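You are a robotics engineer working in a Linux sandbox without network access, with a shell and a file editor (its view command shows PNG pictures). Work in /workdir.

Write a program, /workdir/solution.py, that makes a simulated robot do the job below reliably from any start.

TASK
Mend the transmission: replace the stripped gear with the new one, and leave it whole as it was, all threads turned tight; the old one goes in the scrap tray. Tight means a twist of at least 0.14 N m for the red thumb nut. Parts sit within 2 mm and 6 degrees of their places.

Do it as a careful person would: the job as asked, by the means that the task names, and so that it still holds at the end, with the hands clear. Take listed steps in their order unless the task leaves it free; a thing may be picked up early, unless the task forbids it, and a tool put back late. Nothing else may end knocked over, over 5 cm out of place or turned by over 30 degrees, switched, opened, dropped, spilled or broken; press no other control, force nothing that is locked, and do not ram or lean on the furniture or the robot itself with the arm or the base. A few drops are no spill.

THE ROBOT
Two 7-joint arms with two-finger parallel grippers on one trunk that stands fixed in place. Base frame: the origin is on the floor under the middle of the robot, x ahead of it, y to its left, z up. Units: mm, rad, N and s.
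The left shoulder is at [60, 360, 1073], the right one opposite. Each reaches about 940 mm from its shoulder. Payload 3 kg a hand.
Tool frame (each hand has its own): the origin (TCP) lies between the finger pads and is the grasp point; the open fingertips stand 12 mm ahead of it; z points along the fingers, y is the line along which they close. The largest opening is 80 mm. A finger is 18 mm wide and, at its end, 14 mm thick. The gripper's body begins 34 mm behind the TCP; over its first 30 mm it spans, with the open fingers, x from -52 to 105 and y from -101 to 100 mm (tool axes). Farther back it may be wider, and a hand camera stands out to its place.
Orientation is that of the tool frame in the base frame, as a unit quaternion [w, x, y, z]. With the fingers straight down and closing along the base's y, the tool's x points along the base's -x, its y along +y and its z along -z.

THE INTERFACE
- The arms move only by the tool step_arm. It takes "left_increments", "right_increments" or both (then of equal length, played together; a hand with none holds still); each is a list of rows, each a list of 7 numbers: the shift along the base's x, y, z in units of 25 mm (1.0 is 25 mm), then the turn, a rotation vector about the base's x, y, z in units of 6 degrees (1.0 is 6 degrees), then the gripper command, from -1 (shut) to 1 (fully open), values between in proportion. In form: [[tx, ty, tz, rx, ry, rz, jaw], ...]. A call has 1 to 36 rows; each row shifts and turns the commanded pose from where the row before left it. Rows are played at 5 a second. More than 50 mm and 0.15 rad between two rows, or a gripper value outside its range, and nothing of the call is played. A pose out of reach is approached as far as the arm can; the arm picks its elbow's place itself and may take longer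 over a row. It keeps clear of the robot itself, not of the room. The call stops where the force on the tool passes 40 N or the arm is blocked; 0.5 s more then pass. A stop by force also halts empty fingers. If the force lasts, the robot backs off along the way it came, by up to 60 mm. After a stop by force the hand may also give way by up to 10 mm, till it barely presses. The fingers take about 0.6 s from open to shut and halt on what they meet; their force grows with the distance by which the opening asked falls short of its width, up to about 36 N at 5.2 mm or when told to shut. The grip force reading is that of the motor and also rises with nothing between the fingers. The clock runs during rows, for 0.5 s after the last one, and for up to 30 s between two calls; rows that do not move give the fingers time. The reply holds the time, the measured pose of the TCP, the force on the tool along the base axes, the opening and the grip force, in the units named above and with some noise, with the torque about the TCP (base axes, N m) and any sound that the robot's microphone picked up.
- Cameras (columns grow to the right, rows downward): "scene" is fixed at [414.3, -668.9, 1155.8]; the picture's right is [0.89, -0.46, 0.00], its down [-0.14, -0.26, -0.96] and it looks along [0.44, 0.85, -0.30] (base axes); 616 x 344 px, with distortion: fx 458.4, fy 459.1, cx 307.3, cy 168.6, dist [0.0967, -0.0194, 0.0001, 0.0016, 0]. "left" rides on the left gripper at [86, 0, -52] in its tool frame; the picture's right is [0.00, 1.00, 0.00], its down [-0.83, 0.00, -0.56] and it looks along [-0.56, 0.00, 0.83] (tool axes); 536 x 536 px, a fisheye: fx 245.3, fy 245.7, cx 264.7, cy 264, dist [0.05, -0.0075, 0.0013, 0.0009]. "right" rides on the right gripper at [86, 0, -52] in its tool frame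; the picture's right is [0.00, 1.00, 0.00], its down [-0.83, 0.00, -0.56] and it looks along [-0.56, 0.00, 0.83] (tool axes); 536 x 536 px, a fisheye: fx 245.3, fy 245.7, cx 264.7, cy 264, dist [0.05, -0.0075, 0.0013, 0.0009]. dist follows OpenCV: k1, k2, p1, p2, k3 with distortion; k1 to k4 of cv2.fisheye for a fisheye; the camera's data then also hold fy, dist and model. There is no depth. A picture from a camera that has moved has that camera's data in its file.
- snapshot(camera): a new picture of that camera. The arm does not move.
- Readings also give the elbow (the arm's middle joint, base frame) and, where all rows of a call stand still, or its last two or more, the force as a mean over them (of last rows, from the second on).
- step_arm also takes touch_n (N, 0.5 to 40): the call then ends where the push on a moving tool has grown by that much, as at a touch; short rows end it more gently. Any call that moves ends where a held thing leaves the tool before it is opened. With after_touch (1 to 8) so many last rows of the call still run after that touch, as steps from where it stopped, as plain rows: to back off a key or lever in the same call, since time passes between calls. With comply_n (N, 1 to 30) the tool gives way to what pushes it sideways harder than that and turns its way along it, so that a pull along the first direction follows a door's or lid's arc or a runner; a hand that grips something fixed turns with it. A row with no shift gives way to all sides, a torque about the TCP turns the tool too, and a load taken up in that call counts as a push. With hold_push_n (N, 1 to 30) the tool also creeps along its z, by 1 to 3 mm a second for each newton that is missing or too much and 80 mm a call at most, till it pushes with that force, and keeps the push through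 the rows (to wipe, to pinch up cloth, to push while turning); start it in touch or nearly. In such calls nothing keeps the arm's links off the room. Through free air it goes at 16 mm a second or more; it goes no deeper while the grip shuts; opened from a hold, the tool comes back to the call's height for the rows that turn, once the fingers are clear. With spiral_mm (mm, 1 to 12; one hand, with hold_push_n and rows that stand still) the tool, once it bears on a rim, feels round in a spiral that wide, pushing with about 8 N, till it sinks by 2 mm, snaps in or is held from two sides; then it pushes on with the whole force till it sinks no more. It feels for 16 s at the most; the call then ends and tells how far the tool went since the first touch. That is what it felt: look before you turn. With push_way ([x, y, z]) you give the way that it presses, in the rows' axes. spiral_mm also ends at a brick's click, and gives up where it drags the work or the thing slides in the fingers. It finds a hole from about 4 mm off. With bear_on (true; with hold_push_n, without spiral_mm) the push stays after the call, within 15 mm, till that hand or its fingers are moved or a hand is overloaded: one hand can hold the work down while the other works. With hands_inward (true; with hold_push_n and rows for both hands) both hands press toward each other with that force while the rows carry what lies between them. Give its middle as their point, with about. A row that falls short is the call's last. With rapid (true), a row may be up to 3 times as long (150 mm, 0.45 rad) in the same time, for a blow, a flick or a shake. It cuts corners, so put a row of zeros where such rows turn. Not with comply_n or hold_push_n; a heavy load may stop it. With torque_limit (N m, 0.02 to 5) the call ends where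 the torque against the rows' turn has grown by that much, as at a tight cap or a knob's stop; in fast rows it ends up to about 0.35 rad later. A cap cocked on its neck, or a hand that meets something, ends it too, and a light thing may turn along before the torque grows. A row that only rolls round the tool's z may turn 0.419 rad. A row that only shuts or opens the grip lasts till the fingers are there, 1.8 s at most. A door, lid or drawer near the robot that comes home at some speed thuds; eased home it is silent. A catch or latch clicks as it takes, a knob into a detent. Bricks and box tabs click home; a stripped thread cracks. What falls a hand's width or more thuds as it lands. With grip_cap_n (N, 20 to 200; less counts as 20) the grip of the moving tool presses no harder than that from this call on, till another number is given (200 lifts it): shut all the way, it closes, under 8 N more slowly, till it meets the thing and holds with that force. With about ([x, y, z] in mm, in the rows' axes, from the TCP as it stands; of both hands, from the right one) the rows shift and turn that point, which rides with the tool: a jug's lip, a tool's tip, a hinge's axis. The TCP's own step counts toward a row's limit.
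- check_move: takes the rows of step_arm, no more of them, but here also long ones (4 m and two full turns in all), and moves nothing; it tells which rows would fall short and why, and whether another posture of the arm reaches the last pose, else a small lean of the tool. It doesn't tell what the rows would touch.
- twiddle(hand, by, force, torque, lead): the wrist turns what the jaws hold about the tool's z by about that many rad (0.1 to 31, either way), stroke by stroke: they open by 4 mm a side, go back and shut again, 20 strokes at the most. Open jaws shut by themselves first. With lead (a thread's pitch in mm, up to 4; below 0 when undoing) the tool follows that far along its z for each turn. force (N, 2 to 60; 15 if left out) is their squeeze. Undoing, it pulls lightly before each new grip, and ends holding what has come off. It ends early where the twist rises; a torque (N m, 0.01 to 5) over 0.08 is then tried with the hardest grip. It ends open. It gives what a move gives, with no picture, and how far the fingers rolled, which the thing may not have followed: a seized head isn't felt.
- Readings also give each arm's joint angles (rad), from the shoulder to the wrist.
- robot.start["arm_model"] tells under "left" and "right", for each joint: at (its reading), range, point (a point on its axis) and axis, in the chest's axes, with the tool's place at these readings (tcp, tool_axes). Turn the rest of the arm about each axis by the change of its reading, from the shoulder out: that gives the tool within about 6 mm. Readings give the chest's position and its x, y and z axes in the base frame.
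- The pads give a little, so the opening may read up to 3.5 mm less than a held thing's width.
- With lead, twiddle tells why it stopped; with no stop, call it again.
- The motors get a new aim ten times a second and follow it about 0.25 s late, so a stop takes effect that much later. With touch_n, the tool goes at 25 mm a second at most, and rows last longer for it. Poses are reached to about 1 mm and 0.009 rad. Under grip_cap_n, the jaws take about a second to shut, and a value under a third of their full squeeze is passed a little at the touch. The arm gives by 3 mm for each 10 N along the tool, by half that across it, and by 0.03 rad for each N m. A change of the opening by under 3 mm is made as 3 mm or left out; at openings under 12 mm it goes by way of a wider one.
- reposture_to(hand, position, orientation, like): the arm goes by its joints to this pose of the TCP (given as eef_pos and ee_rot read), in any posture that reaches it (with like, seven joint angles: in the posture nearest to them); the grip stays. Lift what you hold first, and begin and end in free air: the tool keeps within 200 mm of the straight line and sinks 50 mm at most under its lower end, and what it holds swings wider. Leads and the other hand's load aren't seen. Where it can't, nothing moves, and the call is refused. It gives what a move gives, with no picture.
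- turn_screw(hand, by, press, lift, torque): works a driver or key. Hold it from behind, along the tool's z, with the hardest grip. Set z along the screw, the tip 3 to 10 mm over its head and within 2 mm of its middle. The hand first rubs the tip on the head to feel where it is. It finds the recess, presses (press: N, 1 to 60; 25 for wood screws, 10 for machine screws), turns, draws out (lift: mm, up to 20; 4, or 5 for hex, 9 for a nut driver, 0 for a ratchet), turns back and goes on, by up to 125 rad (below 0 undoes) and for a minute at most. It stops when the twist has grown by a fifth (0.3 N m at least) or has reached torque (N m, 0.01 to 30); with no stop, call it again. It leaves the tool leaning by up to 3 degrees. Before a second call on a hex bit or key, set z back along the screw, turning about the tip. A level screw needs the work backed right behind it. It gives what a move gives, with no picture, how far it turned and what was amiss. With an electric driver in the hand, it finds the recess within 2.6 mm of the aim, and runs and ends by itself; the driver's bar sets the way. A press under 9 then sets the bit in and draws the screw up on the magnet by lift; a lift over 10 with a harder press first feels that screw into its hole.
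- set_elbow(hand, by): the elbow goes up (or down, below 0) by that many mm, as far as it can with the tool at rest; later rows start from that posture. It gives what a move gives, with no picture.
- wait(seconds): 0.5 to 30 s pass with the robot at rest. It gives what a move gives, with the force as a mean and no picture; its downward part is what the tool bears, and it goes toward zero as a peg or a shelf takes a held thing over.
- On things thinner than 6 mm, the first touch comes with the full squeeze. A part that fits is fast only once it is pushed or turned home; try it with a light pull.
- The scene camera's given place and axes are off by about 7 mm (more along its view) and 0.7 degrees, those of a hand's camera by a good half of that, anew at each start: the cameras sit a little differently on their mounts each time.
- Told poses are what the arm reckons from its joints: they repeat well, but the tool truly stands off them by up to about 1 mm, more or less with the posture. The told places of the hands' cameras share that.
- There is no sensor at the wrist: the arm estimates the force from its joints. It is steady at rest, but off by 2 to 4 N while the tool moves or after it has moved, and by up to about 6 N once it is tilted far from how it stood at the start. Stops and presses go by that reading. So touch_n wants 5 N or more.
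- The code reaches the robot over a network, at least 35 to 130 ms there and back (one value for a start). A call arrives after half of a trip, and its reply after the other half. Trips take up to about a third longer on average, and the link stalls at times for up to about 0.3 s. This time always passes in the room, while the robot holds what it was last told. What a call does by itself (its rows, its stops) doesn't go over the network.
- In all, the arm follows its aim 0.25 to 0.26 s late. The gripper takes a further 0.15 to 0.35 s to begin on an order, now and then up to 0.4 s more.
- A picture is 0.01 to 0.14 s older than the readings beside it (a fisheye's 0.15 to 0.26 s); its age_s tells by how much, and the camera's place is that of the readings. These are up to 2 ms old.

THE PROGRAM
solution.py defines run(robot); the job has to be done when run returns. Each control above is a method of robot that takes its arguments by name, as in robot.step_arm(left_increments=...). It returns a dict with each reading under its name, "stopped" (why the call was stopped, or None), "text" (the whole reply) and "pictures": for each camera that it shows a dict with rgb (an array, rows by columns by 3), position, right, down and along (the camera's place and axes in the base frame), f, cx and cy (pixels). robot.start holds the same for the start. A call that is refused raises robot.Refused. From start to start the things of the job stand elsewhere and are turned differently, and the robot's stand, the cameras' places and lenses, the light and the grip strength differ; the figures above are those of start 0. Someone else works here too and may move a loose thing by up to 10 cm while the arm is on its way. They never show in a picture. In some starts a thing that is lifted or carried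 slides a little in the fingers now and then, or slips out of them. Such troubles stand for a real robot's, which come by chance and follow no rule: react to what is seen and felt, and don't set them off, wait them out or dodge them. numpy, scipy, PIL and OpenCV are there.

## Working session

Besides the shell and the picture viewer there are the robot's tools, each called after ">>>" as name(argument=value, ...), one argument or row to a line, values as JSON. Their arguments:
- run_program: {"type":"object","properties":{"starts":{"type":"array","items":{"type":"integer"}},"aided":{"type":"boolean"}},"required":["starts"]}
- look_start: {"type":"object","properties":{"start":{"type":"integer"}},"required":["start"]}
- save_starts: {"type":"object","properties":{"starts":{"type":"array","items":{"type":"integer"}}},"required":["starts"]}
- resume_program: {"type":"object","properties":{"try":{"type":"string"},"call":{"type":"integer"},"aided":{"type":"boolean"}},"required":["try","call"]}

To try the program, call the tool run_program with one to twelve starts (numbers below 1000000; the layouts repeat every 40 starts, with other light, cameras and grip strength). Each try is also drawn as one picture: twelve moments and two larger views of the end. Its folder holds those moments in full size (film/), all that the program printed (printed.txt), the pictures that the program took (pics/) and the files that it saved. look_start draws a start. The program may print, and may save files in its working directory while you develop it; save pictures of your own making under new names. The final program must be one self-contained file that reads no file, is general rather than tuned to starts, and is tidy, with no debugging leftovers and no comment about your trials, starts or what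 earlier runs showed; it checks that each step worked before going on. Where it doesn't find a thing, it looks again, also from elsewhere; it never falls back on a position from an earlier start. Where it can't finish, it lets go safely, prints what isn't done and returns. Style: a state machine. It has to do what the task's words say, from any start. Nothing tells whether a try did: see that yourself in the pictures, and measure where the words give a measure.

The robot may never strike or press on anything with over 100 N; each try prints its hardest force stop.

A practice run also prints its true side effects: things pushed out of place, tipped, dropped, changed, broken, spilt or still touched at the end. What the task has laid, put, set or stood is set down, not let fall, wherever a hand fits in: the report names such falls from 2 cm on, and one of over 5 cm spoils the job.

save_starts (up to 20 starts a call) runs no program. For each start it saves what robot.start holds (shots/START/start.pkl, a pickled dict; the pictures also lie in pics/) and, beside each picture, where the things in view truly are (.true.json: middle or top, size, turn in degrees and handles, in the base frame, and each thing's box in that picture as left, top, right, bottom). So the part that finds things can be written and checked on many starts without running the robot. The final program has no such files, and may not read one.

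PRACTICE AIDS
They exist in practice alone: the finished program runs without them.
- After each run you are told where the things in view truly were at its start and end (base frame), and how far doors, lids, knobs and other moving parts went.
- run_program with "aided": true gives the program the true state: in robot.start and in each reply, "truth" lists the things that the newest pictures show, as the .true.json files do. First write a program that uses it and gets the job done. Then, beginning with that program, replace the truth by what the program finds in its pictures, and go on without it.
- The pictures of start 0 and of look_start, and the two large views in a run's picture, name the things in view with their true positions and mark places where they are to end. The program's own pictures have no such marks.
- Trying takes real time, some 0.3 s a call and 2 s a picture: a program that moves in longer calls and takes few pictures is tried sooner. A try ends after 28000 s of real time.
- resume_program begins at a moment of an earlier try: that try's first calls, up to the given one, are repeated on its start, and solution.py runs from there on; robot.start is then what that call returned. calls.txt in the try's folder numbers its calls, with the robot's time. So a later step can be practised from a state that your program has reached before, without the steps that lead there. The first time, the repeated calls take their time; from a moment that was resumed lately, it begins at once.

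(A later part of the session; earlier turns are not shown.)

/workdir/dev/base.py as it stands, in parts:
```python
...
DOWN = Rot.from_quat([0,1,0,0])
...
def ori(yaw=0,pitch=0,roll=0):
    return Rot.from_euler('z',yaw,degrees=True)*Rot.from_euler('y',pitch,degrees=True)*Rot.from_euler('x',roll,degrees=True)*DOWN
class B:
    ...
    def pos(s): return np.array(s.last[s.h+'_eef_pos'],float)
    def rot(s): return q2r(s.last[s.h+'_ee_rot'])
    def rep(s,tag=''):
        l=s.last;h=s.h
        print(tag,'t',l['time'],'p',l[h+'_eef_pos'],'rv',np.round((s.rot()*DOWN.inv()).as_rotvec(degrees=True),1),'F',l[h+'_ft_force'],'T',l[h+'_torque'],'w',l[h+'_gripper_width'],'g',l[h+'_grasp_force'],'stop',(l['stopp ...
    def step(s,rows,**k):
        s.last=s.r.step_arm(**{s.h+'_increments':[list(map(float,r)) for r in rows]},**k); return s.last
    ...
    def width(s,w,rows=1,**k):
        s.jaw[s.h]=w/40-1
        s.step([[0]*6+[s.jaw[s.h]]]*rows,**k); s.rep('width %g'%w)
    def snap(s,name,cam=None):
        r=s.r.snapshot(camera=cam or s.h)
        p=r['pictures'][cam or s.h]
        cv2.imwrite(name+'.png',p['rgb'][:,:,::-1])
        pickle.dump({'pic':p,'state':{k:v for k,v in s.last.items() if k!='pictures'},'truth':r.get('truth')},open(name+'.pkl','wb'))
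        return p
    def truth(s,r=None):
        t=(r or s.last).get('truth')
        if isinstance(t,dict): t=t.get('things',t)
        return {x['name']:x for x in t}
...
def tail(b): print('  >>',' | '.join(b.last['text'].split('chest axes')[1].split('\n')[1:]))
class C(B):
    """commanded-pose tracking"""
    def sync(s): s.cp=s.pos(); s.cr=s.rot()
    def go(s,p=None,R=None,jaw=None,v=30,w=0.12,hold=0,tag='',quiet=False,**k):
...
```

>>> resume_program(
  try="runs/013_start2",
  call=201,
  aided=true,
)

```text
start 2: the program ran to its end; ended at 702 s after 38 calls; force stops 0; side effects: spur nut is still touched; picture: runs/016_start2/film.png
truly, at the start (base frame, mm): new gear middle [750.0, -230.0, 759.0], turned -90.0 degrees; pressure plate middle [735.0, -50.0, 828.0], turned -90.0 degrees; red thumb nut middle [735.0, -50.0, 841.0], turned -90.0 degrees; clear gear hood middle [735.0, -60.0, 828.0], turned -90.0 degrees; stripped gear middle [735.0, -50.0, 818.0], turned -90.0 degrees; spur scrap top [750.0, 145.0, 752.0], turned -90.0 degrees; scrap tray middle [750.0, 145.0, 760.0], turned -90.0 degrees; transmission middle [735.0, -48.0, 797.0], turned -90.0 degrees
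truly, at the end (base frame, mm): new gear middle [734.0, -52.0, 818.0], turned -125.0 degrees; pressure plate middle [734.0, -52.0, 828.0], turned -128.0 degrees; red thumb nut middle [733.0, -52.0, 841.0], turned -122.0 degrees; clear gear hood middle [675.0, -169.0, 774.0], turned -90.0 degrees; stripped gear middle [736.0, 133.0, 756.0], turned -140.0 degrees; spur scrap top [749.0, 139.0, 752.0], turned -88.0 degrees; transmission middle [734.0, -50.0, 797.0], turned -122.0 degrees; repair board middle [740.0, -50.0, 753.0], turned -90.0 degrees; scrap tray middle [749.0, 139.0, 760.0], turned -88.0 degrees; transmission leaflet middle [1072.0, -77.0, 873.0], turned -99.0 degrees
ent -40.0 Tz 0.03 Fz 1.2 ([733.0, -52.0, 841.0], -63.0, -92.0, 'rel', 29.0) 
roll -40 3 {'torque_limit': 0.2} went -40.2 Tz -0.19 Fz 1.9 ([733.0, -52.0, 841.0], -63.0, -92.0, 'rel', 29.0) 
go t 674.9 p [733.2, -52.7, 846.5] rv [ -0.3  -0.  120. ] F [-1.3, 2.3, 2.2] T [-0.27, -0.22, 0.01] w 33.0 g 0.1 stop  snd None
width 0 t 676.5 p [733.3, -52.6, 846.6] rv [-1.0e-01 -0.0e+00  1.2e+02] F [-1.0, 2.4, 2.8] T [-0.35, -0.29, 0.04] w 21.1 g 41.7 stop  snd None
roll 50 5 {} went 50.1 Tz 0.04 Fz 5.2 ([733.0, -52.0, 841.0], -24.0, -92.0, 'rel', 68.0) 
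go t 680.0 p [733.6, -52.1, 846.9] rv [ -0.   -0.2 170.1] F [-5.1, 0.1, 11.9] T [-0.2, 0.0, 0.05] w 20.5 g 42.4 stop  snd None
roll -60 3 {'torque_limit': 0.06} went -0.6 Tz -0.01 Fz 2.1 ([733.0, -52.0, 841.0], -25.0, -92.0, 'rel', 67.0) stopped in row 2 (right hand): the torque grew by the amount
roll -60 3 {'torque_limit': 0.1} went -1.7 Tz 0.01 Fz 3.9 ([733.0, -52.0, 841.0], -27.0, -92.0, 'rel', 65.0) stopped in row 2 (right hand): the torque grew by the amount
roll -60 3 {'torque_limit': 0.14} went -8.6 Tz 0.01 Fz 1.9 ([733.0, -52.0, 841.0], -35.0, -92.0, 'rel', 57.0) stopped in row 4 (right hand): the torque grew by the amount
roll -60 3 {'torque_limit': 0.14} went -9.9 Tz -0.03 Fz 3.5 ([733.0, -52.0, 841.0], -45.0, -92.0, 'rel', 47.0) stopped in row 5 (right hand): the torque grew by the amount
roll -60 3 {'torque_limit': 0.18} went -2.4 Tz -0.08 Fz 2.9 ([733.0, -52.0, 841.0], -47.0, -92.0, 'rel', 45.0) stopped in row 3 (right hand): the torque grew by the amount
roll -60 3 {'torque_limit': 0.18} went -4.5 Tz 0.03 Fz 2.7 ([733.0, -52.0, 841.0], -52.0, -92.0, 'rel', 40.0) stopped in row 3 (right hand): the torque grew by the amount
roll -24 3 {'torque_limit': 0.22} went -6.3 Tz -0.04 Fz 1.3 ([733.0, -52.0, 841.0], -58.0, -92.0, 'rel', 34.0) stopped in row 3 (right hand): the torque grew by the amount
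roll -24 3 {'torque_limit': 0.22} went -3.0 Tz -0.03 Fz 2.2 ([733.0, -52.0, 841.0], -61.0, -92.0, 'rel', 31.0) stopped in row 3 (right hand): the torque grew by the amount
roll -24 3 {'torque_limit': 0.26} went -23.4 Tz 0.18 Fz 2.1 ([732.0, -52.0, 841.0], -83.0, -95.0, 'rel', 12.0) 
roll -24 3 {'torque_limit': 0.26} went -23.9 Tz 0.16 Fz 1.5 ([732.0, -52.0, 841.0], -104.0, -108.0, 'rel', 4.0) 
roll -24 3 {'torque_limit': 0.3} went -24.0 Tz -0.01 Fz 1.3 ([733.0, -52.0, 841.0], -112.0, -114.0, 'rel', 2.0) 
roll -24 3 {'torque_limit': 0.35} went -23.8 Tz 0.12 Fz 2.7 ([733.0, -52.0, 841.0], -122.0, -122.0, 'rel', 0.0)
```

```bash
cd /workdir; R=$(ls -d runs/* | tail -1); head -16 $R/printed.txt | cut -c1-200
```

```text
go t 637.2 p [733.5, -52.3, 848.2] rv [1.000e-01 3.000e-01 1.201e+02] F [-1.8, 2.1, 2.4] T [-0.03, -0.17, 0.05] w 33.0 g 0.1 stop  snd None
roll -40 3 {'torque_limit': 0.03} went -2.4 Tz 0.08 Fz 3.1 ([733.0, -52.0, 841.0], -63.0, -92.0, 'rel', 29.0) stopped in row 2 (right hand): the torque grew by the amount
roll -40 3 {'torque_limit': 0.03} went -5.1 Tz 0.02 Fz 1.7 ([733.0, -52.0, 841.0], -63.0, -92.0, 'rel', 29.0) stopped in row 3 (right hand): the torque grew by the amount
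roll -40 3 {'torque_limit': 0.06} went -13.5 Tz -0.05 Fz 1.9 ([733.0, -52.0, 841.0], -63.0, -92.0, 'rel', 29.0) stopped in row 6 (right hand): the torque grew by the amount
roll -40 3 {'torque_limit': 0.06} went -2.2 Tz 0.02 Fz 1.7 ([733.0, -52.0, 841.0], -63.0, -92.0, 'rel', 29.0) stopped in row 2 (right hand): the torque grew by the amount
roll -40 3 {'torque_limit': 0.1} went -15.0 Tz 0.07 Fz 3.0 ([733.0, -52.0, 841.0], -63.0, -92.0, 'rel', 29.0) stopped in row 6 (right hand): the torque grew by the amount
roll -40 3 {'torque_limit': 0.1} went -39.8 Tz 0.13 Fz 2.0 ([733.0, -52.0, 841.0], -63.0, -92.0, 'rel', 29.0) 
roll -40 3 {'torque_limit': 0.15} went -40.1 Tz -0.15 Fz 1.5 ([733.0, -52.0, 841.0], -63.0, -92.0, 'rel', 29.0) 
roll -40 3 {'torque_limit': 0.15} went -40.1 Tz -0.23 Fz 0.7 ([733.0, -52.0, 841.0], -63.0, -92.0, 'rel', 29.0) 
roll -40 3 {'torque_limit': 0.2} went -40.0 Tz 0.03 Fz 1.2 ([733.0, -52.0, 841.0], -63.0, -92.0, 'rel', 29.0) 
roll -40 3 {'torque_limit': 0.2} went -40.2 Tz -0.19 Fz 1.9 ([733.0, -52.0, 841.0], -63.0, -92.0, 'rel', 29.0) 
go t 674.9 p [733.2, -52.7, 846.5] rv [ -0.3  -0.  120. ] F [-1.3, 2.3, 2.2] T [-0.27, -0.22, 0.01] w 33.0 g 0.1 stop  snd None
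width 0 t 676.5 p [733.3, -52.6, 846.6] rv [-1.0e-01 -0.0e+00  1.2e+02] F [-1.0, 2.4, 2.8] T [-0.35, -0.29, 0.04] w 21.1 g 41.7 stop  snd None
roll 50 5 {} went 50.1 Tz 0.04 Fz 5.2 ([733.0, -52.0, 841.0], -24.0, -92.0, 'rel', 68.0) 
go t 680.0 p [733.6, -52.1, 846.9] rv [ -0.   -0.2 170.1] F [-5.1, 0.1, 11.9] T [-0.2, 0.0, 0.05] w 20.5 g 42.4 stop  snd None
roll -60 3 {'torque_limit': 0.06} went -0.6 Tz -0.01 Fz 2.1 ([733.0, -52.0, 841.0], -25.0, -92.0, 'rel', 67.0) stopped in row 2 (right hand): the torque grew by the amount
```

```bash
cd /workdir; cat > dev/e13.py <<'E'
def run(robot):
    b=C(robot)
    b.last=robot.wait(seconds=0.5); b.sync()
    def T(*ns):
        T=b.truth(); n=T['red thumb nut']; t=T['transmission']; return t['yaw'],'rel',(n['yaw']-t['yaw']+180)%360-180
    def yaw(): return (b.rot()*DOWN.inv()).as_rotvec(degrees=True)[2]
    def tz(n=3):
        o=[]
        for i in range(n):
            b.last=robot.wait(seconds=0.5); o.append(b.last['right_torque'][2])
        return o
    def roll(a,per,**k):
        y0=yaw()
        n=int(abs(a)/per); b.step([[0,0,0,0,0,a/n/6,-1]]*n,**k)
        l=b.last; t0=l['right_torque'][2]; r=T(); went=round(yaw()-y0,1); st=bool(l['stopped']); fz=l['right_ft_force'][2]; z=b.pos()[2]
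        t1=tz(2)
        b.step([[0]*6+[28/40-1]]); t2=[b.last['right_torque'][2]]+tz(1)
        print('roll',a,k,'went',went,'STOP' if st else 'free','Tz',t0,t1,'open',t2,'Fz',fz,z,r)
        b.sync(); b.jaw['right']=28/40-1
        b.go([733.3,-52.2,846.],ori(yaw()),quiet=True)
        b.step([[0]*6+[-1]])
    b.jaw['right']=33/40-1
    b.go(R=ori(100))
    b.go([733.3,-52.2,845.5],v=2)
    b.width(0,rows=1,grip_cap_n=200)
    b.go(R=ori(175))
    b.width(28); b.width(0)
    for i in range(8): roll(-12,4,hold_push_n=10)
    for lim in (0.2,0.25,0.3,0.35,0.4)*3:
        roll(-12,4,hold_push_n=10,torque_limit=lim)
E
cat dev/base.py dev/e13.py > solution.py
```

```text
(no output)
```

>>> resume_program(
  try="runs/013_start2",
  call=201,
  aided=true,
)

```text
start 2: the program ran to its end; ended at 829 s after 168 calls; force stops 0; side effects: spur nut is still touched; picture: runs/017_start2/film.png
truly, at the start (base frame, mm): new gear middle [750.0, -230.0, 759.0], turned -90.0 degrees; pressure plate middle [735.0, -50.0, 828.0], turned -90.0 degrees; red thumb nut middle [735.0, -50.0, 841.0], turned -90.0 degrees; clear gear hood middle [735.0, -60.0, 828.0], turned -90.0 degrees; stripped gear middle [735.0, -50.0, 818.0], turned -90.0 degrees; spur scrap top [750.0, 145.0, 752.0], turned -90.0 degrees; scrap tray middle [750.0, 145.0, 760.0], turned -90.0 degrees; transmission middle [735.0, -48.0, 797.0], turned -90.0 degrees
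truly, at the end (base frame, mm): new gear middle [734.0, -52.0, 818.0], turned -99.0 degrees; pressure plate middle [734.0, -51.0, 828.0], turned -102.0 degrees; red thumb nut middle [733.0, -52.0, 841.0], turned -99.0 degrees; clear gear hood middle [675.0, -169.0, 774.0], turned -90.0 degrees; stripped gear middle [736.0, 133.0, 756.0], turned -140.0 degrees; spur scrap top [749.0, 140.0, 752.0], turned -88.0 degrees; transmission middle [734.0, -50.0, 797.0], turned -96.0 degrees; repair board middle [740.0, -50.0, 753.0], turned -90.0 degrees; scrap tray middle [749.0, 140.0, 760.0], turned -88.0 degrees; transmission leaflet middle [1072.0, -77.0, 873.0], turned -99.0 degrees
.2 (-92.0, 'rel', 42.0)
roll -12 {'hold_push_n': 10} went -11.6 free Tz 0.0 [-0.04, -0.05] open [-0.11, -0.12] Fz 10.4 842.1 (-92.0, 'rel', 31.0)
roll -12 {'hold_push_n': 10} went -11.5 free Tz 0.0 [-0.1, -0.11] open [-0.17, -0.17] Fz 10.0 841.2 (-92.0, 'rel', 19.0)
roll -12 {'hold_push_n': 10} went -11.4 free Tz 0.12 [-0.01, -0.02] open [-0.12, -0.12] Fz 10.8 841.2 (-92.0, 'rel', 10.0)
roll -12 {'hold_push_n': 10, 'torque_limit': 0.2} went -2.2 STOP Tz -0.19 [-0.15, -0.11] open [-0.14, -0.14] Fz 3.7 841.4 (-94.0, 'rel', 8.0)
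roll -12 {'hold_push_n': 10, 'torque_limit': 0.25} went -1.3 STOP Tz -0.1 [-0.06, -0.05] open [-0.05, -0.05] Fz 1.7 846.1 (-93.0, 'rel', 5.0)
roll -12 {'hold_push_n': 10, 'torque_limit': 0.3} went -1.7 STOP Tz -0.13 [-0.03, -0.04] open [-0.07, -0.07] Fz 2.5 846.2 (-94.0, 'rel', 5.0)
roll -12 {'hold_push_n': 10, 'torque_limit': 0.35} went -1.8 STOP Tz -0.02 [0.05, 0.08] open [0.06, 0.06] Fz 2.0 845.7 (-93.0, 'rel', 2.0)
roll -12 {'hold_push_n': 10, 'torque_limit': 0.4} went -11.2 free Tz 0.36 [0.23, 0.21] open [0.1, 0.1] Fz 9.6 845.4 (-93.0, 'rel', -1.0)
roll -12 {'hold_push_n': 10, 'torque_limit': 0.2} went -1.6 STOP Tz 0.11 [0.15, 0.15] open [0.19, 0.19] Fz 2.6 841.4 (-94.0, 'rel', 0.0)
roll -12 {'hold_push_n': 10, 'torque_limit': 0.25} went -11.7 free Tz 0.05 [0.02, -0.01] open [0.0, 0.0] Fz 9.7 845.0 (-94.0, 'rel', 0.0)
roll -12 {'hold_push_n': 10, 'torque_limit': 0.3} went -8.3 STOP Tz 0.09 [0.2, 0.23] open [0.18, 0.17] Fz 2.8 841.3 (-93.0, 'rel', -1.0)
roll -12 {'hold_push_n': 10, 'torque_limit': 0.35} went -1.8 STOP Tz -0.02 [-0.02, -0.02] open [-0.05, -0.06] Fz 2.6 846.3 (-94.0, 'rel', -1.0)
roll -12 {'hold_push_n': 10, 'torque_limit': 0.4} went -11.5 free Tz 0.2 [0.06, 0.02] open [-0.02, -0.02] Fz 10.3 846.2 (-94.0, 'rel', -2.0)
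roll -12 {'hold_push_n': 10, 'torque_limit': 0.2} went -0.6 STOP Tz -0.07 [0.01, 0.09] open [0.11, 0.12] Fz 3.7 840.9 (-93.0, 'rel', -3.0)
roll -12 {'hold_push_n': 10, 'torque_limit': 0.25} went -11.9 free Tz 0.03 [-0.04, -0.05] open [-0.01, -0.01] Fz 9.6 846.2 (-93.0, 'rel', -3.0)
roll -12 {'hold_push_n': 10, 'torque_limit': 0.3} went -5.3 STOP Tz -0.06 [-0.05, -0.01] open [-0.02, -0.02] Fz 2.2 840.9 (-93.0, 'rel', -2.0)
roll -12 {'hold_push_n': 10, 'torque_limit': 0.35} went -3.4 STOP Tz -0.14 [0.01, -0.01] open [-0.15, -0.16] Fz 4.1 845.5 (-94.0, 'rel', -3.0)
roll -12 {'hold_push_n': 10, 'torque_limit': 0.4} went -11.8 free Tz 0.11 [0.09, 0.03] open [-0.07, -0.08] Fz 12.3 845.0 (-96.0, 'rel', -3.0)
```

```bash
cd /workdir; R=$(ls -d runs/* | tail -1); head -20 $R/printed.txt | cut -c1-200
```

```text
go t 636.6 p [732.9, -51.7, 848.5] rv [-0.4  0.1 99.9] F [-0.6, 1.3, 2.4] T [0.05, -0.02, 0.04] w 33.0 g 0.1 stop  snd None
go t 637.5 p [732.9, -51.8, 846.2] rv [-0.4  0.1 99.7] F [-1.2, 2.1, 2.9] T [-0.05, -0.11, 0.15] w 33.0 g 0.2 stop  snd None
width 0 t 638.7 p [733.0, -51.8, 846.2] rv [-0.3  0.3 99.7] F [-0.2, 2.4, 3.0] T [-0.12, -0.01, 0.15] w 20.8 g 42.3 stop  snd None
go t 641.5 p [732.8, -52.1, 846.5] rv [ -0.4  -0.2 175.1] F [-4.3, 1.7, 4.5] T [-0.18, -0.04, 0.0] w 20.8 g 41.8 stop  snd None
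width 28 t 643.4 p [732.7, -52.1, 846.5] rv [ -0.4  -0.  175.2] F [-0.7, 1.4, 1.7] T [-0.17, -0.04, 0.03] w 27.7 g 0.1 stop  snd None
width 0 t 644.6 p [732.8, -52.1, 846.5] rv [ -0.4  -0.  175.2] F [-0.7, 1.4, 1.8] T [-0.17, -0.05, 0.03] w 20.8 g 41.8 stop  snd None
roll -12 {'hold_push_n': 10} went -12.3 free Tz -0.05 [-0.08, -0.08] open [-0.1, -0.09] Fz 9.5 846.4 (-92.0, 'rel', 90.0)
roll -12 {'hold_push_n': 10} went -11.8 free Tz 0.06 [0.05, 0.05] open [0.02, 0.03] Fz 10.5 841.2 (-92.0, 'rel', 79.0)
roll -12 {'hold_push_n': 10} went -12.0 free Tz -0.05 [-0.06, -0.06] open [-0.09, -0.09] Fz 11.5 841.2 (-92.0, 'rel', 67.0)
roll -12 {'hold_push_n': 10} went -11.9 free Tz -0.03 [-0.08, -0.08] open [-0.11, -0.11] Fz 10.2 841.2 (-92.0, 'rel', 55.0)
roll -12 {'hold_push_n': 10} went -12.1 free Tz 0.19 [0.14, 0.15] open [0.11, 0.11] Fz 9.1 841.2 (-92.0, 'rel', 42.0)
roll -12 {'hold_push_n': 10} went -11.6 free Tz 0.0 [-0.04, -0.05] open [-0.11, -0.12] Fz 10.4 842.1 (-92.0, 'rel', 31.0)
roll -12 {'hold_push_n': 10} went -11.5 free Tz 0.0 [-0.1, -0.11] open [-0.17, -0.17] Fz 10.0 841.2 (-92.0, 'rel', 19.0)
roll -12 {'hold_push_n': 10} went -11.4 free Tz 0.12 [-0.01, -0.02] open [-0.12, -0.12] Fz 10.8 841.2 (-92.0, 'rel', 10.0)
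roll -12 {'hold_push_n': 10, 'torque_limit': 0.2} went -2.2 STOP Tz -0.19 [-0.15, -0.11] open [-0.14, -0.14] Fz 3.7 841.4 (-94.0, 'rel', 8.0)
roll -12 {'hold_push_n': 10, 'torque_limit': 0.25} went -1.3 STOP Tz -0.1 [-0.06, -0.05] open [-0.05, -0.05] Fz 1.7 846.1 (-93.0, 'rel', 5.0)
roll -12 {'hold_push_n': 10, 'torque_limit': 0.3} went -1.7 STOP Tz -0.13 [-0.03, -0.04] open [-0.07, -0.07] Fz 2.5 846.2 (-94.0, 'rel', 5.0)
roll -12 {'hold_push_n': 10, 'torque_limit': 0.35} went -1.8 STOP Tz -0.02 [0.05, 0.08] open [0.06, 0.06] Fz 2.0 845.7 (-93.0, 'rel', 2.0)
roll -12 {'hold_push_n': 10, 'torque_limit': 0.4} went -11.2 free Tz 0.36 [0.23, 0.21] open [0.1, 0.1] Fz 9.6 845.4 (-93.0, 'rel', -1.0)
roll -12 {'hold_push_n': 10, 'torque_limit': 0.2} went -1.6 STOP Tz 0.11 [0.15, 0.15] open [0.19, 0.19] Fz 2.6 841.4 (-94.0, 'rel', 0.0)
```

```bash
cd /workdir; cat > dev/e14.py <<'E'
def run(robot):
    b=C(robot)
    b.last=robot.wait(seconds=0.5); b.sync()
    def T(*ns):
        T=b.truth(); print('      ',[(T[n]['centre'],T[n]['yaw'],T[n]['tilt']) for n in ns+('transmission',) if n in T])
    b.jaw['right']=33/40-1
    b.go([733,-52,890]); b.go(R=ori(0),jaw=0.4); b.snap('h0')
    b.go([675+40,-159.5,880]); b.snap('h1')
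    b.go([675,-159.5,880]); b.go([675,-159.5,840]); b.snap('h2'); b.go([675,-159.5,793.5],v=8); b.width(0,grip_cap_n=20); b.snap('h3')
    b.go([675,-159.5,915]); b.snap('h4'); b.go([733,-52,915],ori(-2)); b.snap('h5'); b.go([733,-52,862],v=8); b.snap('h6')
    for dx,dy,yaw in [(0,0,0),(1.5,0,0),(-1.5,0,0),(0,1.5,0),(0,-1.5,0),(3,0,0),(0,3,0),(0,0,4),(0,0,-4),(0,0,8),(0,0,0)]:
        b.go([733+dx,-52+dy,860],ori(-2+yaw),quiet=True)
        b.go([733+dx,-52+dy,840],v=1,touch_n=6,tag=f'ins {dx} {dy} {yaw}'); T('clear gear hood')
        if dx or dy or yaw or b.n==0: b.go([733+dx,-52+dy,860],v=4,quiet=True)
        b.n+=1
    b.width(50); b.go(b.cp+[0,0,40]); b.snap('h7'); T('clear gear hood')
E
cat dev/base.py dev/e14.py > solution.py
```

```text
(no output)
```

>>> resume_program(
  try="runs/013_start2",
  call=201,
  aided=true,
)

```text
start 2: the program ran to its end; ended at 716 s after 53 calls; force stops 0; side effects: none; picture: runs/018_start2/film.png
truly, at the start (base frame, mm): new gear middle [750.0, -230.0, 759.0], turned -90.0 degrees; pressure plate middle [735.0, -50.0, 828.0], turned -90.0 degrees; red thumb nut middle [735.0, -50.0, 841.0], turned -90.0 degrees; clear gear hood middle [735.0, -60.0, 828.0], turned -90.0 degrees; stripped gear middle [735.0, -50.0, 818.0], turned -90.0 degrees; spur scrap top [750.0, 145.0, 752.0], turned -90.0 degrees; scrap tray middle [750.0, 145.0, 760.0], turned -90.0 degrees; transmission middle [735.0, -48.0, 797.0], turned -90.0 degrees
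truly, at the end (base frame, mm): new gear middle [733.0, -52.0, 818.0], turned -93.0 degrees; pressure plate middle [733.0, -52.0, 828.0], turned -94.0 degrees; red thumb nut middle [733.0, -52.0, 841.0], turned -63.0 degrees; clear gear hood middle [733.0, -61.0, 830.0], turned -92.0 degrees; stripped gear middle [736.0, 133.0, 756.0], turned -140.0 degrees; spur scrap top [749.0, 139.0, 752.0], turned -88.0 degrees; transmission middle [733.0, -50.0, 797.0], turned -92.0 degrees; repair board middle [740.0, -50.0, 753.0], turned -90.0 degrees; scrap tray middle [749.0, 139.0, 760.0], turned -88.0 degrees; transmission leaflet middle [1072.0, -77.0, 873.0], turned -99.0 degrees
.16] w 34.0 g 20.8 stop stopped in row 15 (right hand): the forc snd None
       [([732.0, -61.0, 830.0], -92.0, 1), ([733.0, -50.0, 797.0], -92.0, 0)]
ins 0 1.5 0 t 674.5 p [733.4, -50.8, 848.7] rv [ 0.  -0.2 -2.2] F [-2.0, 0.2, 2.5] T [-0.17, -0.33, -0.09] w 34.0 g 21.0 stop stopped in row 16 (right hand): the forc snd None
       [([733.0, -60.0, 830.0], -92.0, 0), ([733.0, -49.0, 797.0], -92.0, 0)]
ins 0 -1.5 0 t 680.2 p [733.1, -52.8, 848.8] rv [ 0.  -0.2 -2.2] F [-0.8, 3.1, 3.5] T [-0.2, -0.27, 0.0] w 34.0 g 20.6 stop stopped in row 16 (right hand): the forc snd None
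       [([733.0, -62.0, 830.0], -92.0, 0), ([733.0, -50.0, 797.0], -92.0, 0)]
ins 3 0 0 t 685.5 p [736.7, -52.4, 851.3] rv [-0.1 -0.2 -2.2] F [-1.4, 0.8, 1.6] T [-0.03, -0.2, -0.02] w 34.0 g 20.3 stop stopped in row 14 (right hand): the forc snd None
       [([736.0, -62.0, 832.0], -92.0, 0), ([733.0, -50.0, 797.0], -92.0, 0)]
ins 0 3 0 t 691.0 p [733.7, -48.7, 851.1] rv [-0.3  0.  -2.3] F [-0.1, -0.8, 1.5] T [-0.04, -0.1, 0.0] w 34.0 g 20.6 stop stopped in row 14 (right hand): the forc snd None
       [([733.0, -58.0, 832.0], -92.0, 1), ([733.0, -50.0, 797.0], -92.0, 0)]
ins 0 0 4 t 696.9 p [733.2, -52.1, 849.0] rv [-0.3  0.   1.8] F [-3.0, 1.1, 2.0] T [-0.26, -0.2, 0.05] w 34.0 g 20.7 stop stopped in row 16 (right hand): the forc snd None
       [([733.0, -62.0, 830.0], -88.0, 1), ([733.0, -50.0, 797.0], -92.0, 0)]
ins 0 0 -4 t 702.4 p [733.3, -51.5, 850.7] rv [-0.6 -0.1 -6.3] F [-1.8, 0.7, 1.8] T [-0.12, -0.14, -0.05] w 34.0 g 20.9 stop stopped in row 14 (right hand): the forc snd None
       [([732.0, -61.0, 832.0], -96.0, 1), ([733.0, -50.0, 797.0], -92.0, 0)]
ins 0 0 8 t 707.9 p [733.3, -51.8, 850.6] rv [-0.3  0.2  5.6] F [-0.3, 1.2, 2.3] T [-0.16, -0.11, 0.09] w 34.0 g 20.5 stop stopped in row 14 (right hand): the forc snd None
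       [([733.0, -61.0, 832.0], -85.0, 1), ([733.0, -50.0, 797.0], -92.0, 0)]
ins 0 0 0 t 714.0 p [733.7, -52.3, 848.8] rv [ 0.   0.2 -2.3] F [-0.6, 0.7, 2.7] T [-0.05, -0.06, -0.03] w 34.0 g 20.9 stop stopped in row 17 (right hand): the forc snd None
       [([733.0, -61.0, 830.0], -92.0, 0), ([733.0, -50.0, 797.0], -92.0, 0)]
width 50 t 715.2 p [733.7, -52.3, 848.7] rv [ 0.   0.2 -2.3] F [-0.7, 0.8, 1.9] T [-0.09, -0.06, -0.02] w 49.8 g 0.0 stop  snd None
go t 716.2 p [733.3, -52.1, 889.0] rv [ 0.   0.2 -2.3] F [-1.1, 1.7, 2.4] T [-0.1, -0.17, -0.09] w 49.8 g 0.0 stop  snd None
       [([733.0, -61.0, 830.0], -92.0, 0), ([733.0, -50.0, 797.0], -92.0, 0)]
```

```bash
cd /workdir; R=$(ls -d runs/* | tail -1); sed -n 11,22p $R/printed.txt | cut -c1-140; cd $R;  python3 - <<'E'
import cv2,numpy as np
ims=[cv2.imread(f'h{i}.png') for i in (1,2,3,4,6,7)]
m=np.vstack([np.hstack(ims[:3]),np.hstack(ims[3:])]);m=(255*(m/255.)**0.8).astype(np.uint8)
cv2.imwrite('/workdir/m.png',m)
E
```

```text
ins 0 0 0 t 657.4 p [733.2, -52.3, 848.5] rv [ 0.  -0.2 -2.2] F [-0.9, 1.0, 3.2] T [0.0, -0.06, 0.05] w 34.0 g 20.4 stop stopped in row 16 (
       [([733.0, -61.0, 830.0], -92.0, 0), ([733.0, -50.0, 797.0], -92.0, 0)]
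ins 1.5 0 0 t 663.2 p [734.5, -52.0, 849.2] rv [-0.1 -0.3 -2.2] F [-2.2, -0.2, 4.1] T [0.12, -0.17, -0.19] w 34.0 g 20.4 stop stopped in row
       [([733.0, -61.0, 830.0], -92.0, 1), ([733.0, -50.0, 797.0], -92.0, 0)]
ins -1.5 0 0 t 668.8 p [732.4, -52.1, 848.8] rv [ 0.  -0.2 -2.2] F [0.4, 2.2, 2.0] T [-0.12, -0.2, -0.16] w 34.0 g 20.8 stop stopped in row 
       [([732.0, -61.0, 830.0], -92.0, 1), ([733.0, -50.0, 797.0], -92.0, 0)]
ins 0 1.5 0 t 674.5 p [733.4, -50.8, 848.7] rv [ 0.  -0.2 -2.2] F [-2.0, 0.2, 2.5] T [-0.17, -0.33, -0.09] w 34.0 g 21.0 stop stopped in row
       [([733.0, -60.0, 830.0], -92.0, 0), ([733.0, -49.0, 797.0], -92.0, 0)]
ins 0 -1.5 0 t 680.2 p [733.1, -52.8, 848.8] rv [ 0.  -0.2 -2.2] F [-0.8, 3.1, 3.5] T [-0.2, -0.27, 0.0] w 34.0 g 20.6 stop stopped in row 1
       [([733.0, -62.0, 830.0], -92.0, 0), ([733.0, -50.0, 797.0], -92.0, 0)]
ins 3 0 0 t 685.5 p [736.7, -52.4, 851.3] rv [-0.1 -0.2 -2.2] F [-1.4, 0.8, 1.6] T [-0.03, -0.2, -0.02] w 34.0 g 20.3 stop stopped in row 14
       [([736.0, -62.0, 832.0], -92.0, 0), ([733.0, -50.0, 797.0], -92.0, 0)]
```

View /workdir/m.png

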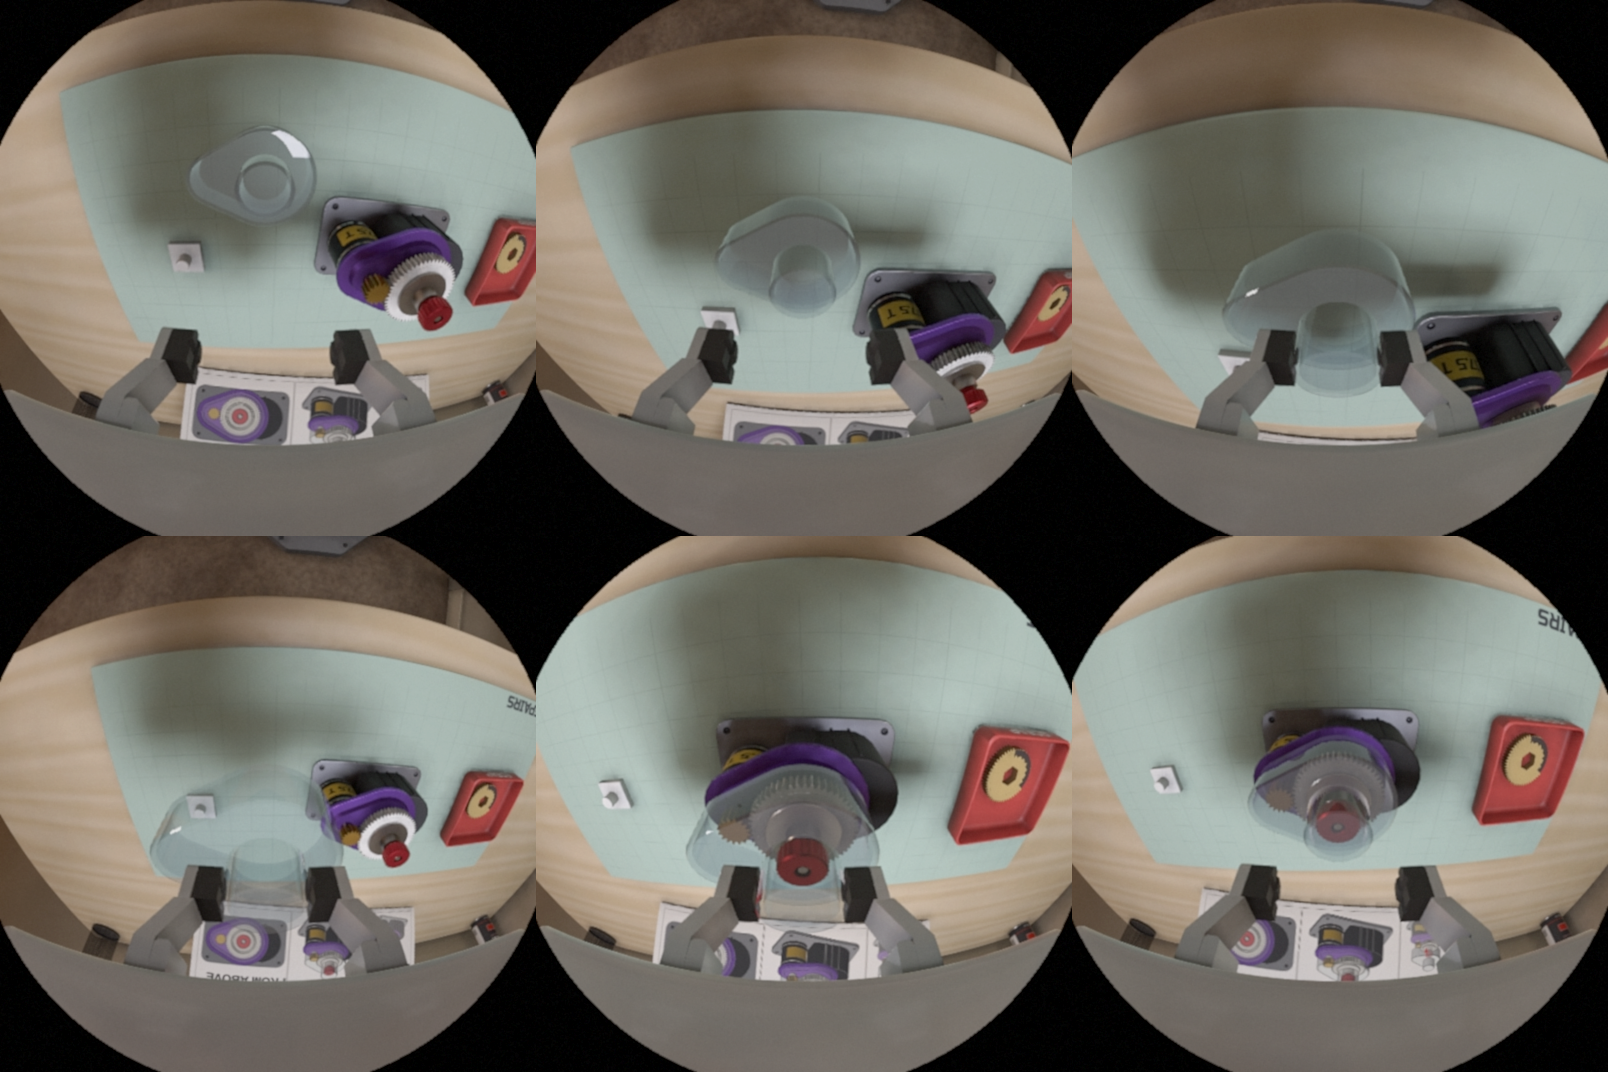

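```bash
cd /workdir; tail -4 runs/018_start2/calls.txt; cat > dev/e15.py <<'E'
def run(robot):
    b=C(robot)
    b.last=robot.wait(seconds=0.5); b.sync()
    def T(*ns):
        T=b.truth(); print('      ',[(T[n]['centre'],T[n]['yaw'],T[n]['tilt']) for n in ns+('transmission',) if n in T])
    b.jaw['right']=-1
    for f in (5,8,11,14,18,22):
        b.step([[0]*6+[-1]]*6,hold_push_n=f); b.rep('push %d'%f); tail(b); T('clear gear hood')
        if b.truth()['clear gear hood']['centre'][2]<829: break
    print([k for k in b.last])
    b.sync()
    for i in range(8):
        b.go(b.cp+[0,0,1],hold=2); tail(b); T('clear gear hood')
    b.go(b.cp+[0,0,-12],v=1,touch_n=25); tail(b); T('clear gear hood')
    b.width(50); b.go(b.cp+[0,0,40]); b.snap('h7'); T('clear gear hood')
E
cat dev/base.py dev/e15.py > solution.py
```

```text
251 714.0 s step_arm
252 715.2 s step_arm
253 716.2 s step_arm
254 716.3 s snapshot
```

>>> resume_program(
  try="runs/018_start2",
  call=251,
  aided=true,
)

```text
start 2: the program ran to its end; ended at 741 s after 19 calls; force stops 0; side effects: none; picture: runs/019_start2/film.png
truly, at the start (base frame, mm): new gear middle [750.0, -230.0, 759.0], turned -90.0 degrees; pressure plate middle [735.0, -50.0, 828.0], turned -90.0 degrees; red thumb nut middle [735.0, -50.0, 841.0], turned -90.0 degrees; clear gear hood middle [735.0, -60.0, 828.0], turned -90.0 degrees; stripped gear middle [735.0, -50.0, 818.0], turned -90.0 degrees; spur scrap top [750.0, 145.0, 752.0], turned -90.0 degrees; scrap tray middle [750.0, 145.0, 760.0], turned -90.0 degrees; transmission middle [735.0, -48.0, 797.0], turned -90.0 degrees
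truly, at the end (base frame, mm): new gear middle [734.0, -51.0, 818.0], turned -93.0 degrees; pressure plate middle [734.0, -51.0, 828.0], turned -94.0 degrees; red thumb nut middle [733.0, -52.0, 841.0], turned -63.0 degrees; clear gear hood middle [733.0, -61.0, 828.0], turned -92.0 degrees; stripped gear middle [736.0, 133.0, 756.0], turned -140.0 degrees; spur scrap top [749.0, 140.0, 752.0], turned -88.0 degrees; transmission middle [733.0, -50.0, 797.0], turned -92.0 degrees; repair board middle [740.0, -50.0, 753.0], turned -90.0 degrees; scrap tray middle [749.0, 140.0, 760.0], turned -88.0 degrees; transmission leaflet middle [1072.0, -77.0, 873.0], turned -99.0 degrees
s', 'right_ee_rot', 'right_ft_force', 'right_mean force', 'right_torque', 'right_gripper_width', 'right_grasp_force', 'right_joint angles', 'right_elbow', "right joints allow a turn about the tool's z of", 'chest position', 'chest axes', 'heard', 'truth', 'pictures']
go t 727.0 p [733.8, -52.2, 845.8] rv [ 0.1 -0.3 -2.3] F [-5.3, -3.2, 19.4] T [-0.14, 0.01, 0.02] w 34.0 g 20.1 stop  snd None
  >> 
       [([733.0, -61.0, 828.0], -92.0, 0), ([733.0, -50.0, 797.0], -92.0, 0)]
go t 728.2 p [733.8, -52.1, 845.8] rv [ 0.1 -0.5 -2.3] F [-5.2, -3.1, 19.5] T [-0.15, 0.01, 0.02] w 34.0 g 21.1 stop  snd None
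  >> 
       [([733.0, -61.0, 828.0], -92.0, 0), ([733.0, -50.0, 797.0], -92.0, 0)]
go t 729.4 p [733.8, -52.1, 845.8] rv [ 0.1 -0.5 -2.3] F [-4.7, -2.8, 17.8] T [-0.14, -0.02, 0.02] w 34.0 g 20.3 stop  snd None
  >> 
       [([733.0, -61.0, 828.0], -92.0, 0), ([733.0, -50.0, 797.0], -92.0, 0)]
go t 730.6 p [733.8, -52.1, 845.8] rv [ 0.1 -0.5 -2.3] F [-2.1, -0.5, 15.5] T [-0.12, -0.05, 0.0] w 34.0 g 21.2 stop  snd None
  >> 
       [([733.0, -61.0, 828.0], -92.0, 0), ([733.0, -50.0, 797.0], -92.0, 0)]
go t 731.8 p [733.8, -52.1, 845.8] rv [ 0.1 -0.5 -2.3] F [-1.2, 0.1, 13.6] T [-0.12, -0.08, 0.01] w 34.0 g 20.8 stop  snd None
  >> 
       [([733.0, -61.0, 828.0], -92.0, 0), ([733.0, -50.0, 797.0], -92.0, 0)]
go t 733.0 p [733.8, -52.1, 845.8] rv [ 0.1 -0.5 -2.3] F [-0.4, 0.5, 11.9] T [-0.11, -0.11, 0.01] w 34.0 g 20.7 stop  snd None
  >> 
       [([733.0, -61.0, 828.0], -92.0, 0), ([733.0, -50.0, 797.0], -92.0, 0)]
go t 734.1 p [733.8, -52.1, 845.8] rv [ 0.1 -0.5 -2.3] F [-1.8, -1.4, 10.9] T [-0.11, -0.12, 0.02] w 34.0 g 20.6 stop  snd None
  >> 
       [([733.0, -61.0, 828.0], -92.0, 0), ([733.0, -50.0, 797.0], -92.0, 0)]
go t 735.3 p [733.8, -52.1, 845.8] rv [ 0.1 -0.5 -2.3] F [1.1, 1.0, 8.5] T [-0.11, -0.13, 0.0] w 34.0 g 20.8 stop  snd None
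  >> 
       [([733.0, -61.0, 828.0], -92.0, 0), ([733.0, -50.0, 797.0], -92.0, 0)]
go t 738.3 p [733.9, -52.0, 845.7] rv [ 0.1 -0.7 -2.3] F [-7.6, -3.3, 27.3] T [-0.21, 0.01, 0.0] w 34.0 g 20.6 stop  snd None
  >> 
       [([733.0, -61.0, 828.0], -92.0, 0), ([733.0, -50.0, 797.0], -92.0, 0)]
width 50 t 740.4 p [733.9, -52.1, 845.7] rv [ 0.1 -0.7 -2.3] F [-0.5, 1.2, 1.3] T [-0.12, -0.06, -0.03] w 49.8 g 0.0 stop  snd None
go t 741.4 p [732.7, -52.7, 869.6] rv [-0.2  0.  -2.3] F [-0.2, 1.2, 3.3] T [-0.07, 0.02, -0.06] w 49.8 g 0.0 stop  snd None
       [([733.0, -61.0, 828.0], -92.0, 0), ([733.0, -50.0, 797.0], -92.0, 0)]
```

```bash
cd /workdir; R=$(ls -d runs/* | tail -1); head -30 $R/printed.txt | cut -c1-240
```

```text
push 5 t 716.9 p [733.3, -51.8, 848.4] rv [ 0.1  0.1 -2.3] F [-0.4, 0.2, 4.3] T [0.02, -0.12, -0.01] w 34.0 g 20.2 stop  snd None
  >> 
       [([733.0, -61.0, 830.0], -92.0, 0), ([733.0, -50.0, 797.0], -92.0, 0)]
push 8 t 718.7 p [733.5, -51.8, 848.3] rv [ 0.1  0.1 -2.3] F [-1.7, -0.4, 7.6] T [0.02, -0.07, 0.0] w 34.0 g 19.8 stop  snd None
  >> 
       [([733.0, -61.0, 829.0], -92.0, 0), ([733.0, -50.0, 797.0], -92.0, 0)]
push 11 t 720.5 p [733.8, -51.8, 848.2] rv [ 0.1  0.1 -2.3] F [-3.1, -0.9, 10.8] T [0.0, -0.03, -0.01] w 34.0 g 20.4 stop  snd None
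  >> 
       [([733.0, -61.0, 829.0], -92.0, 0), ([733.0, -50.0, 797.0], -92.0, 0)]
push 14 t 722.3 p [733.9, -52.0, 848.1] rv [ 0.1  0.  -2.3] F [-3.4, -0.2, 13.8] T [-0.01, -0.02, -0.01] w 34.0 g 20.8 stop  snd None
  >> 
       [([733.0, -61.0, 829.0], -92.0, 0), ([733.0, -50.0, 797.0], -92.0, 0)]
push 18 t 724.1 p [733.9, -51.8, 848.1] rv [ 0.1 -0.2 -2.3] F [-3.6, -1.4, 17.2] T [-0.08, -0.05, -0.02] w 34.0 g 20.6 stop  snd None
  >> 
       [([733.0, -61.0, 829.0], -92.0, 0), ([733.0, -50.0, 797.0], -92.0, 0)]
push 22 t 725.8 p [733.7, -52.2, 845.8] rv [ 0.  -0.2 -2.3] F [-7.9, -4.2, 22.6] T [-0.11, -0.07, 0.01] w 34.0 g 20.2 stop  snd None
  >> heard: snap
       [([733.0, -61.0, 828.0], -92.0, 0), ([733.0, -50.0, 797.0], -92.0, 0)]
['stopped', 'text', 'time', 'left_eef_pos', 'left_ee_rot', 'left_ft_force', 'left_mean force', 'left_torque', 'left_gripper_width', 'left_grasp_force', 'left_joint angles', 'left_elbow', 'right_eef_pos', 'right_ee_rot', 'right_ft_force', 'r
go t 727.0 p [733.8, -52.2, 845.8] rv [ 0.1 -0.3 -2.3] F [-5.3, -3.2, 19.4] T [-0.14, 0.01, 0.02] w 34.0 g 20.1 stop  snd None
  >> 
       [([733.0, -61.0, 828.0], -92.0, 0), ([733.0, -50.0, 797.0], -92.0, 0)]
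go t 728.2 p [733.8, -52.1, 845.8] rv [ 0.1 -0.5 -2.3] F [-5.2, -3.1, 19.5] T [-0.15, 0.01, 0.02] w 34.0 g 21.1 stop  snd None
  >> 
       [([733.0, -61.0, 828.0], -92.0, 0), ([733.0, -50.0, 797.0], -92.0, 0)]
go t 729.4 p [733.8, -52.1, 845.8] rv [ 0.1 -0.5 -2.3] F [-4.7, -2.8, 17.8] T [-0.14, -0.02, 0.02] w 34.0 g 20.3 stop  snd None
  >> 
       [([733.0, -61.0, 828.0], -92.0, 0), ([733.0, -50.0, 797.0], -92.0, 0)]
go t 730.6 p [733.8, -52.1, 845.8] rv [ 0.1 -0.5 -2.3] F [-2.1, -0.5, 15.5] T [-0.12, -0.05, 0.0] w 34.0 g 21.2 stop  snd None
  >> 
```

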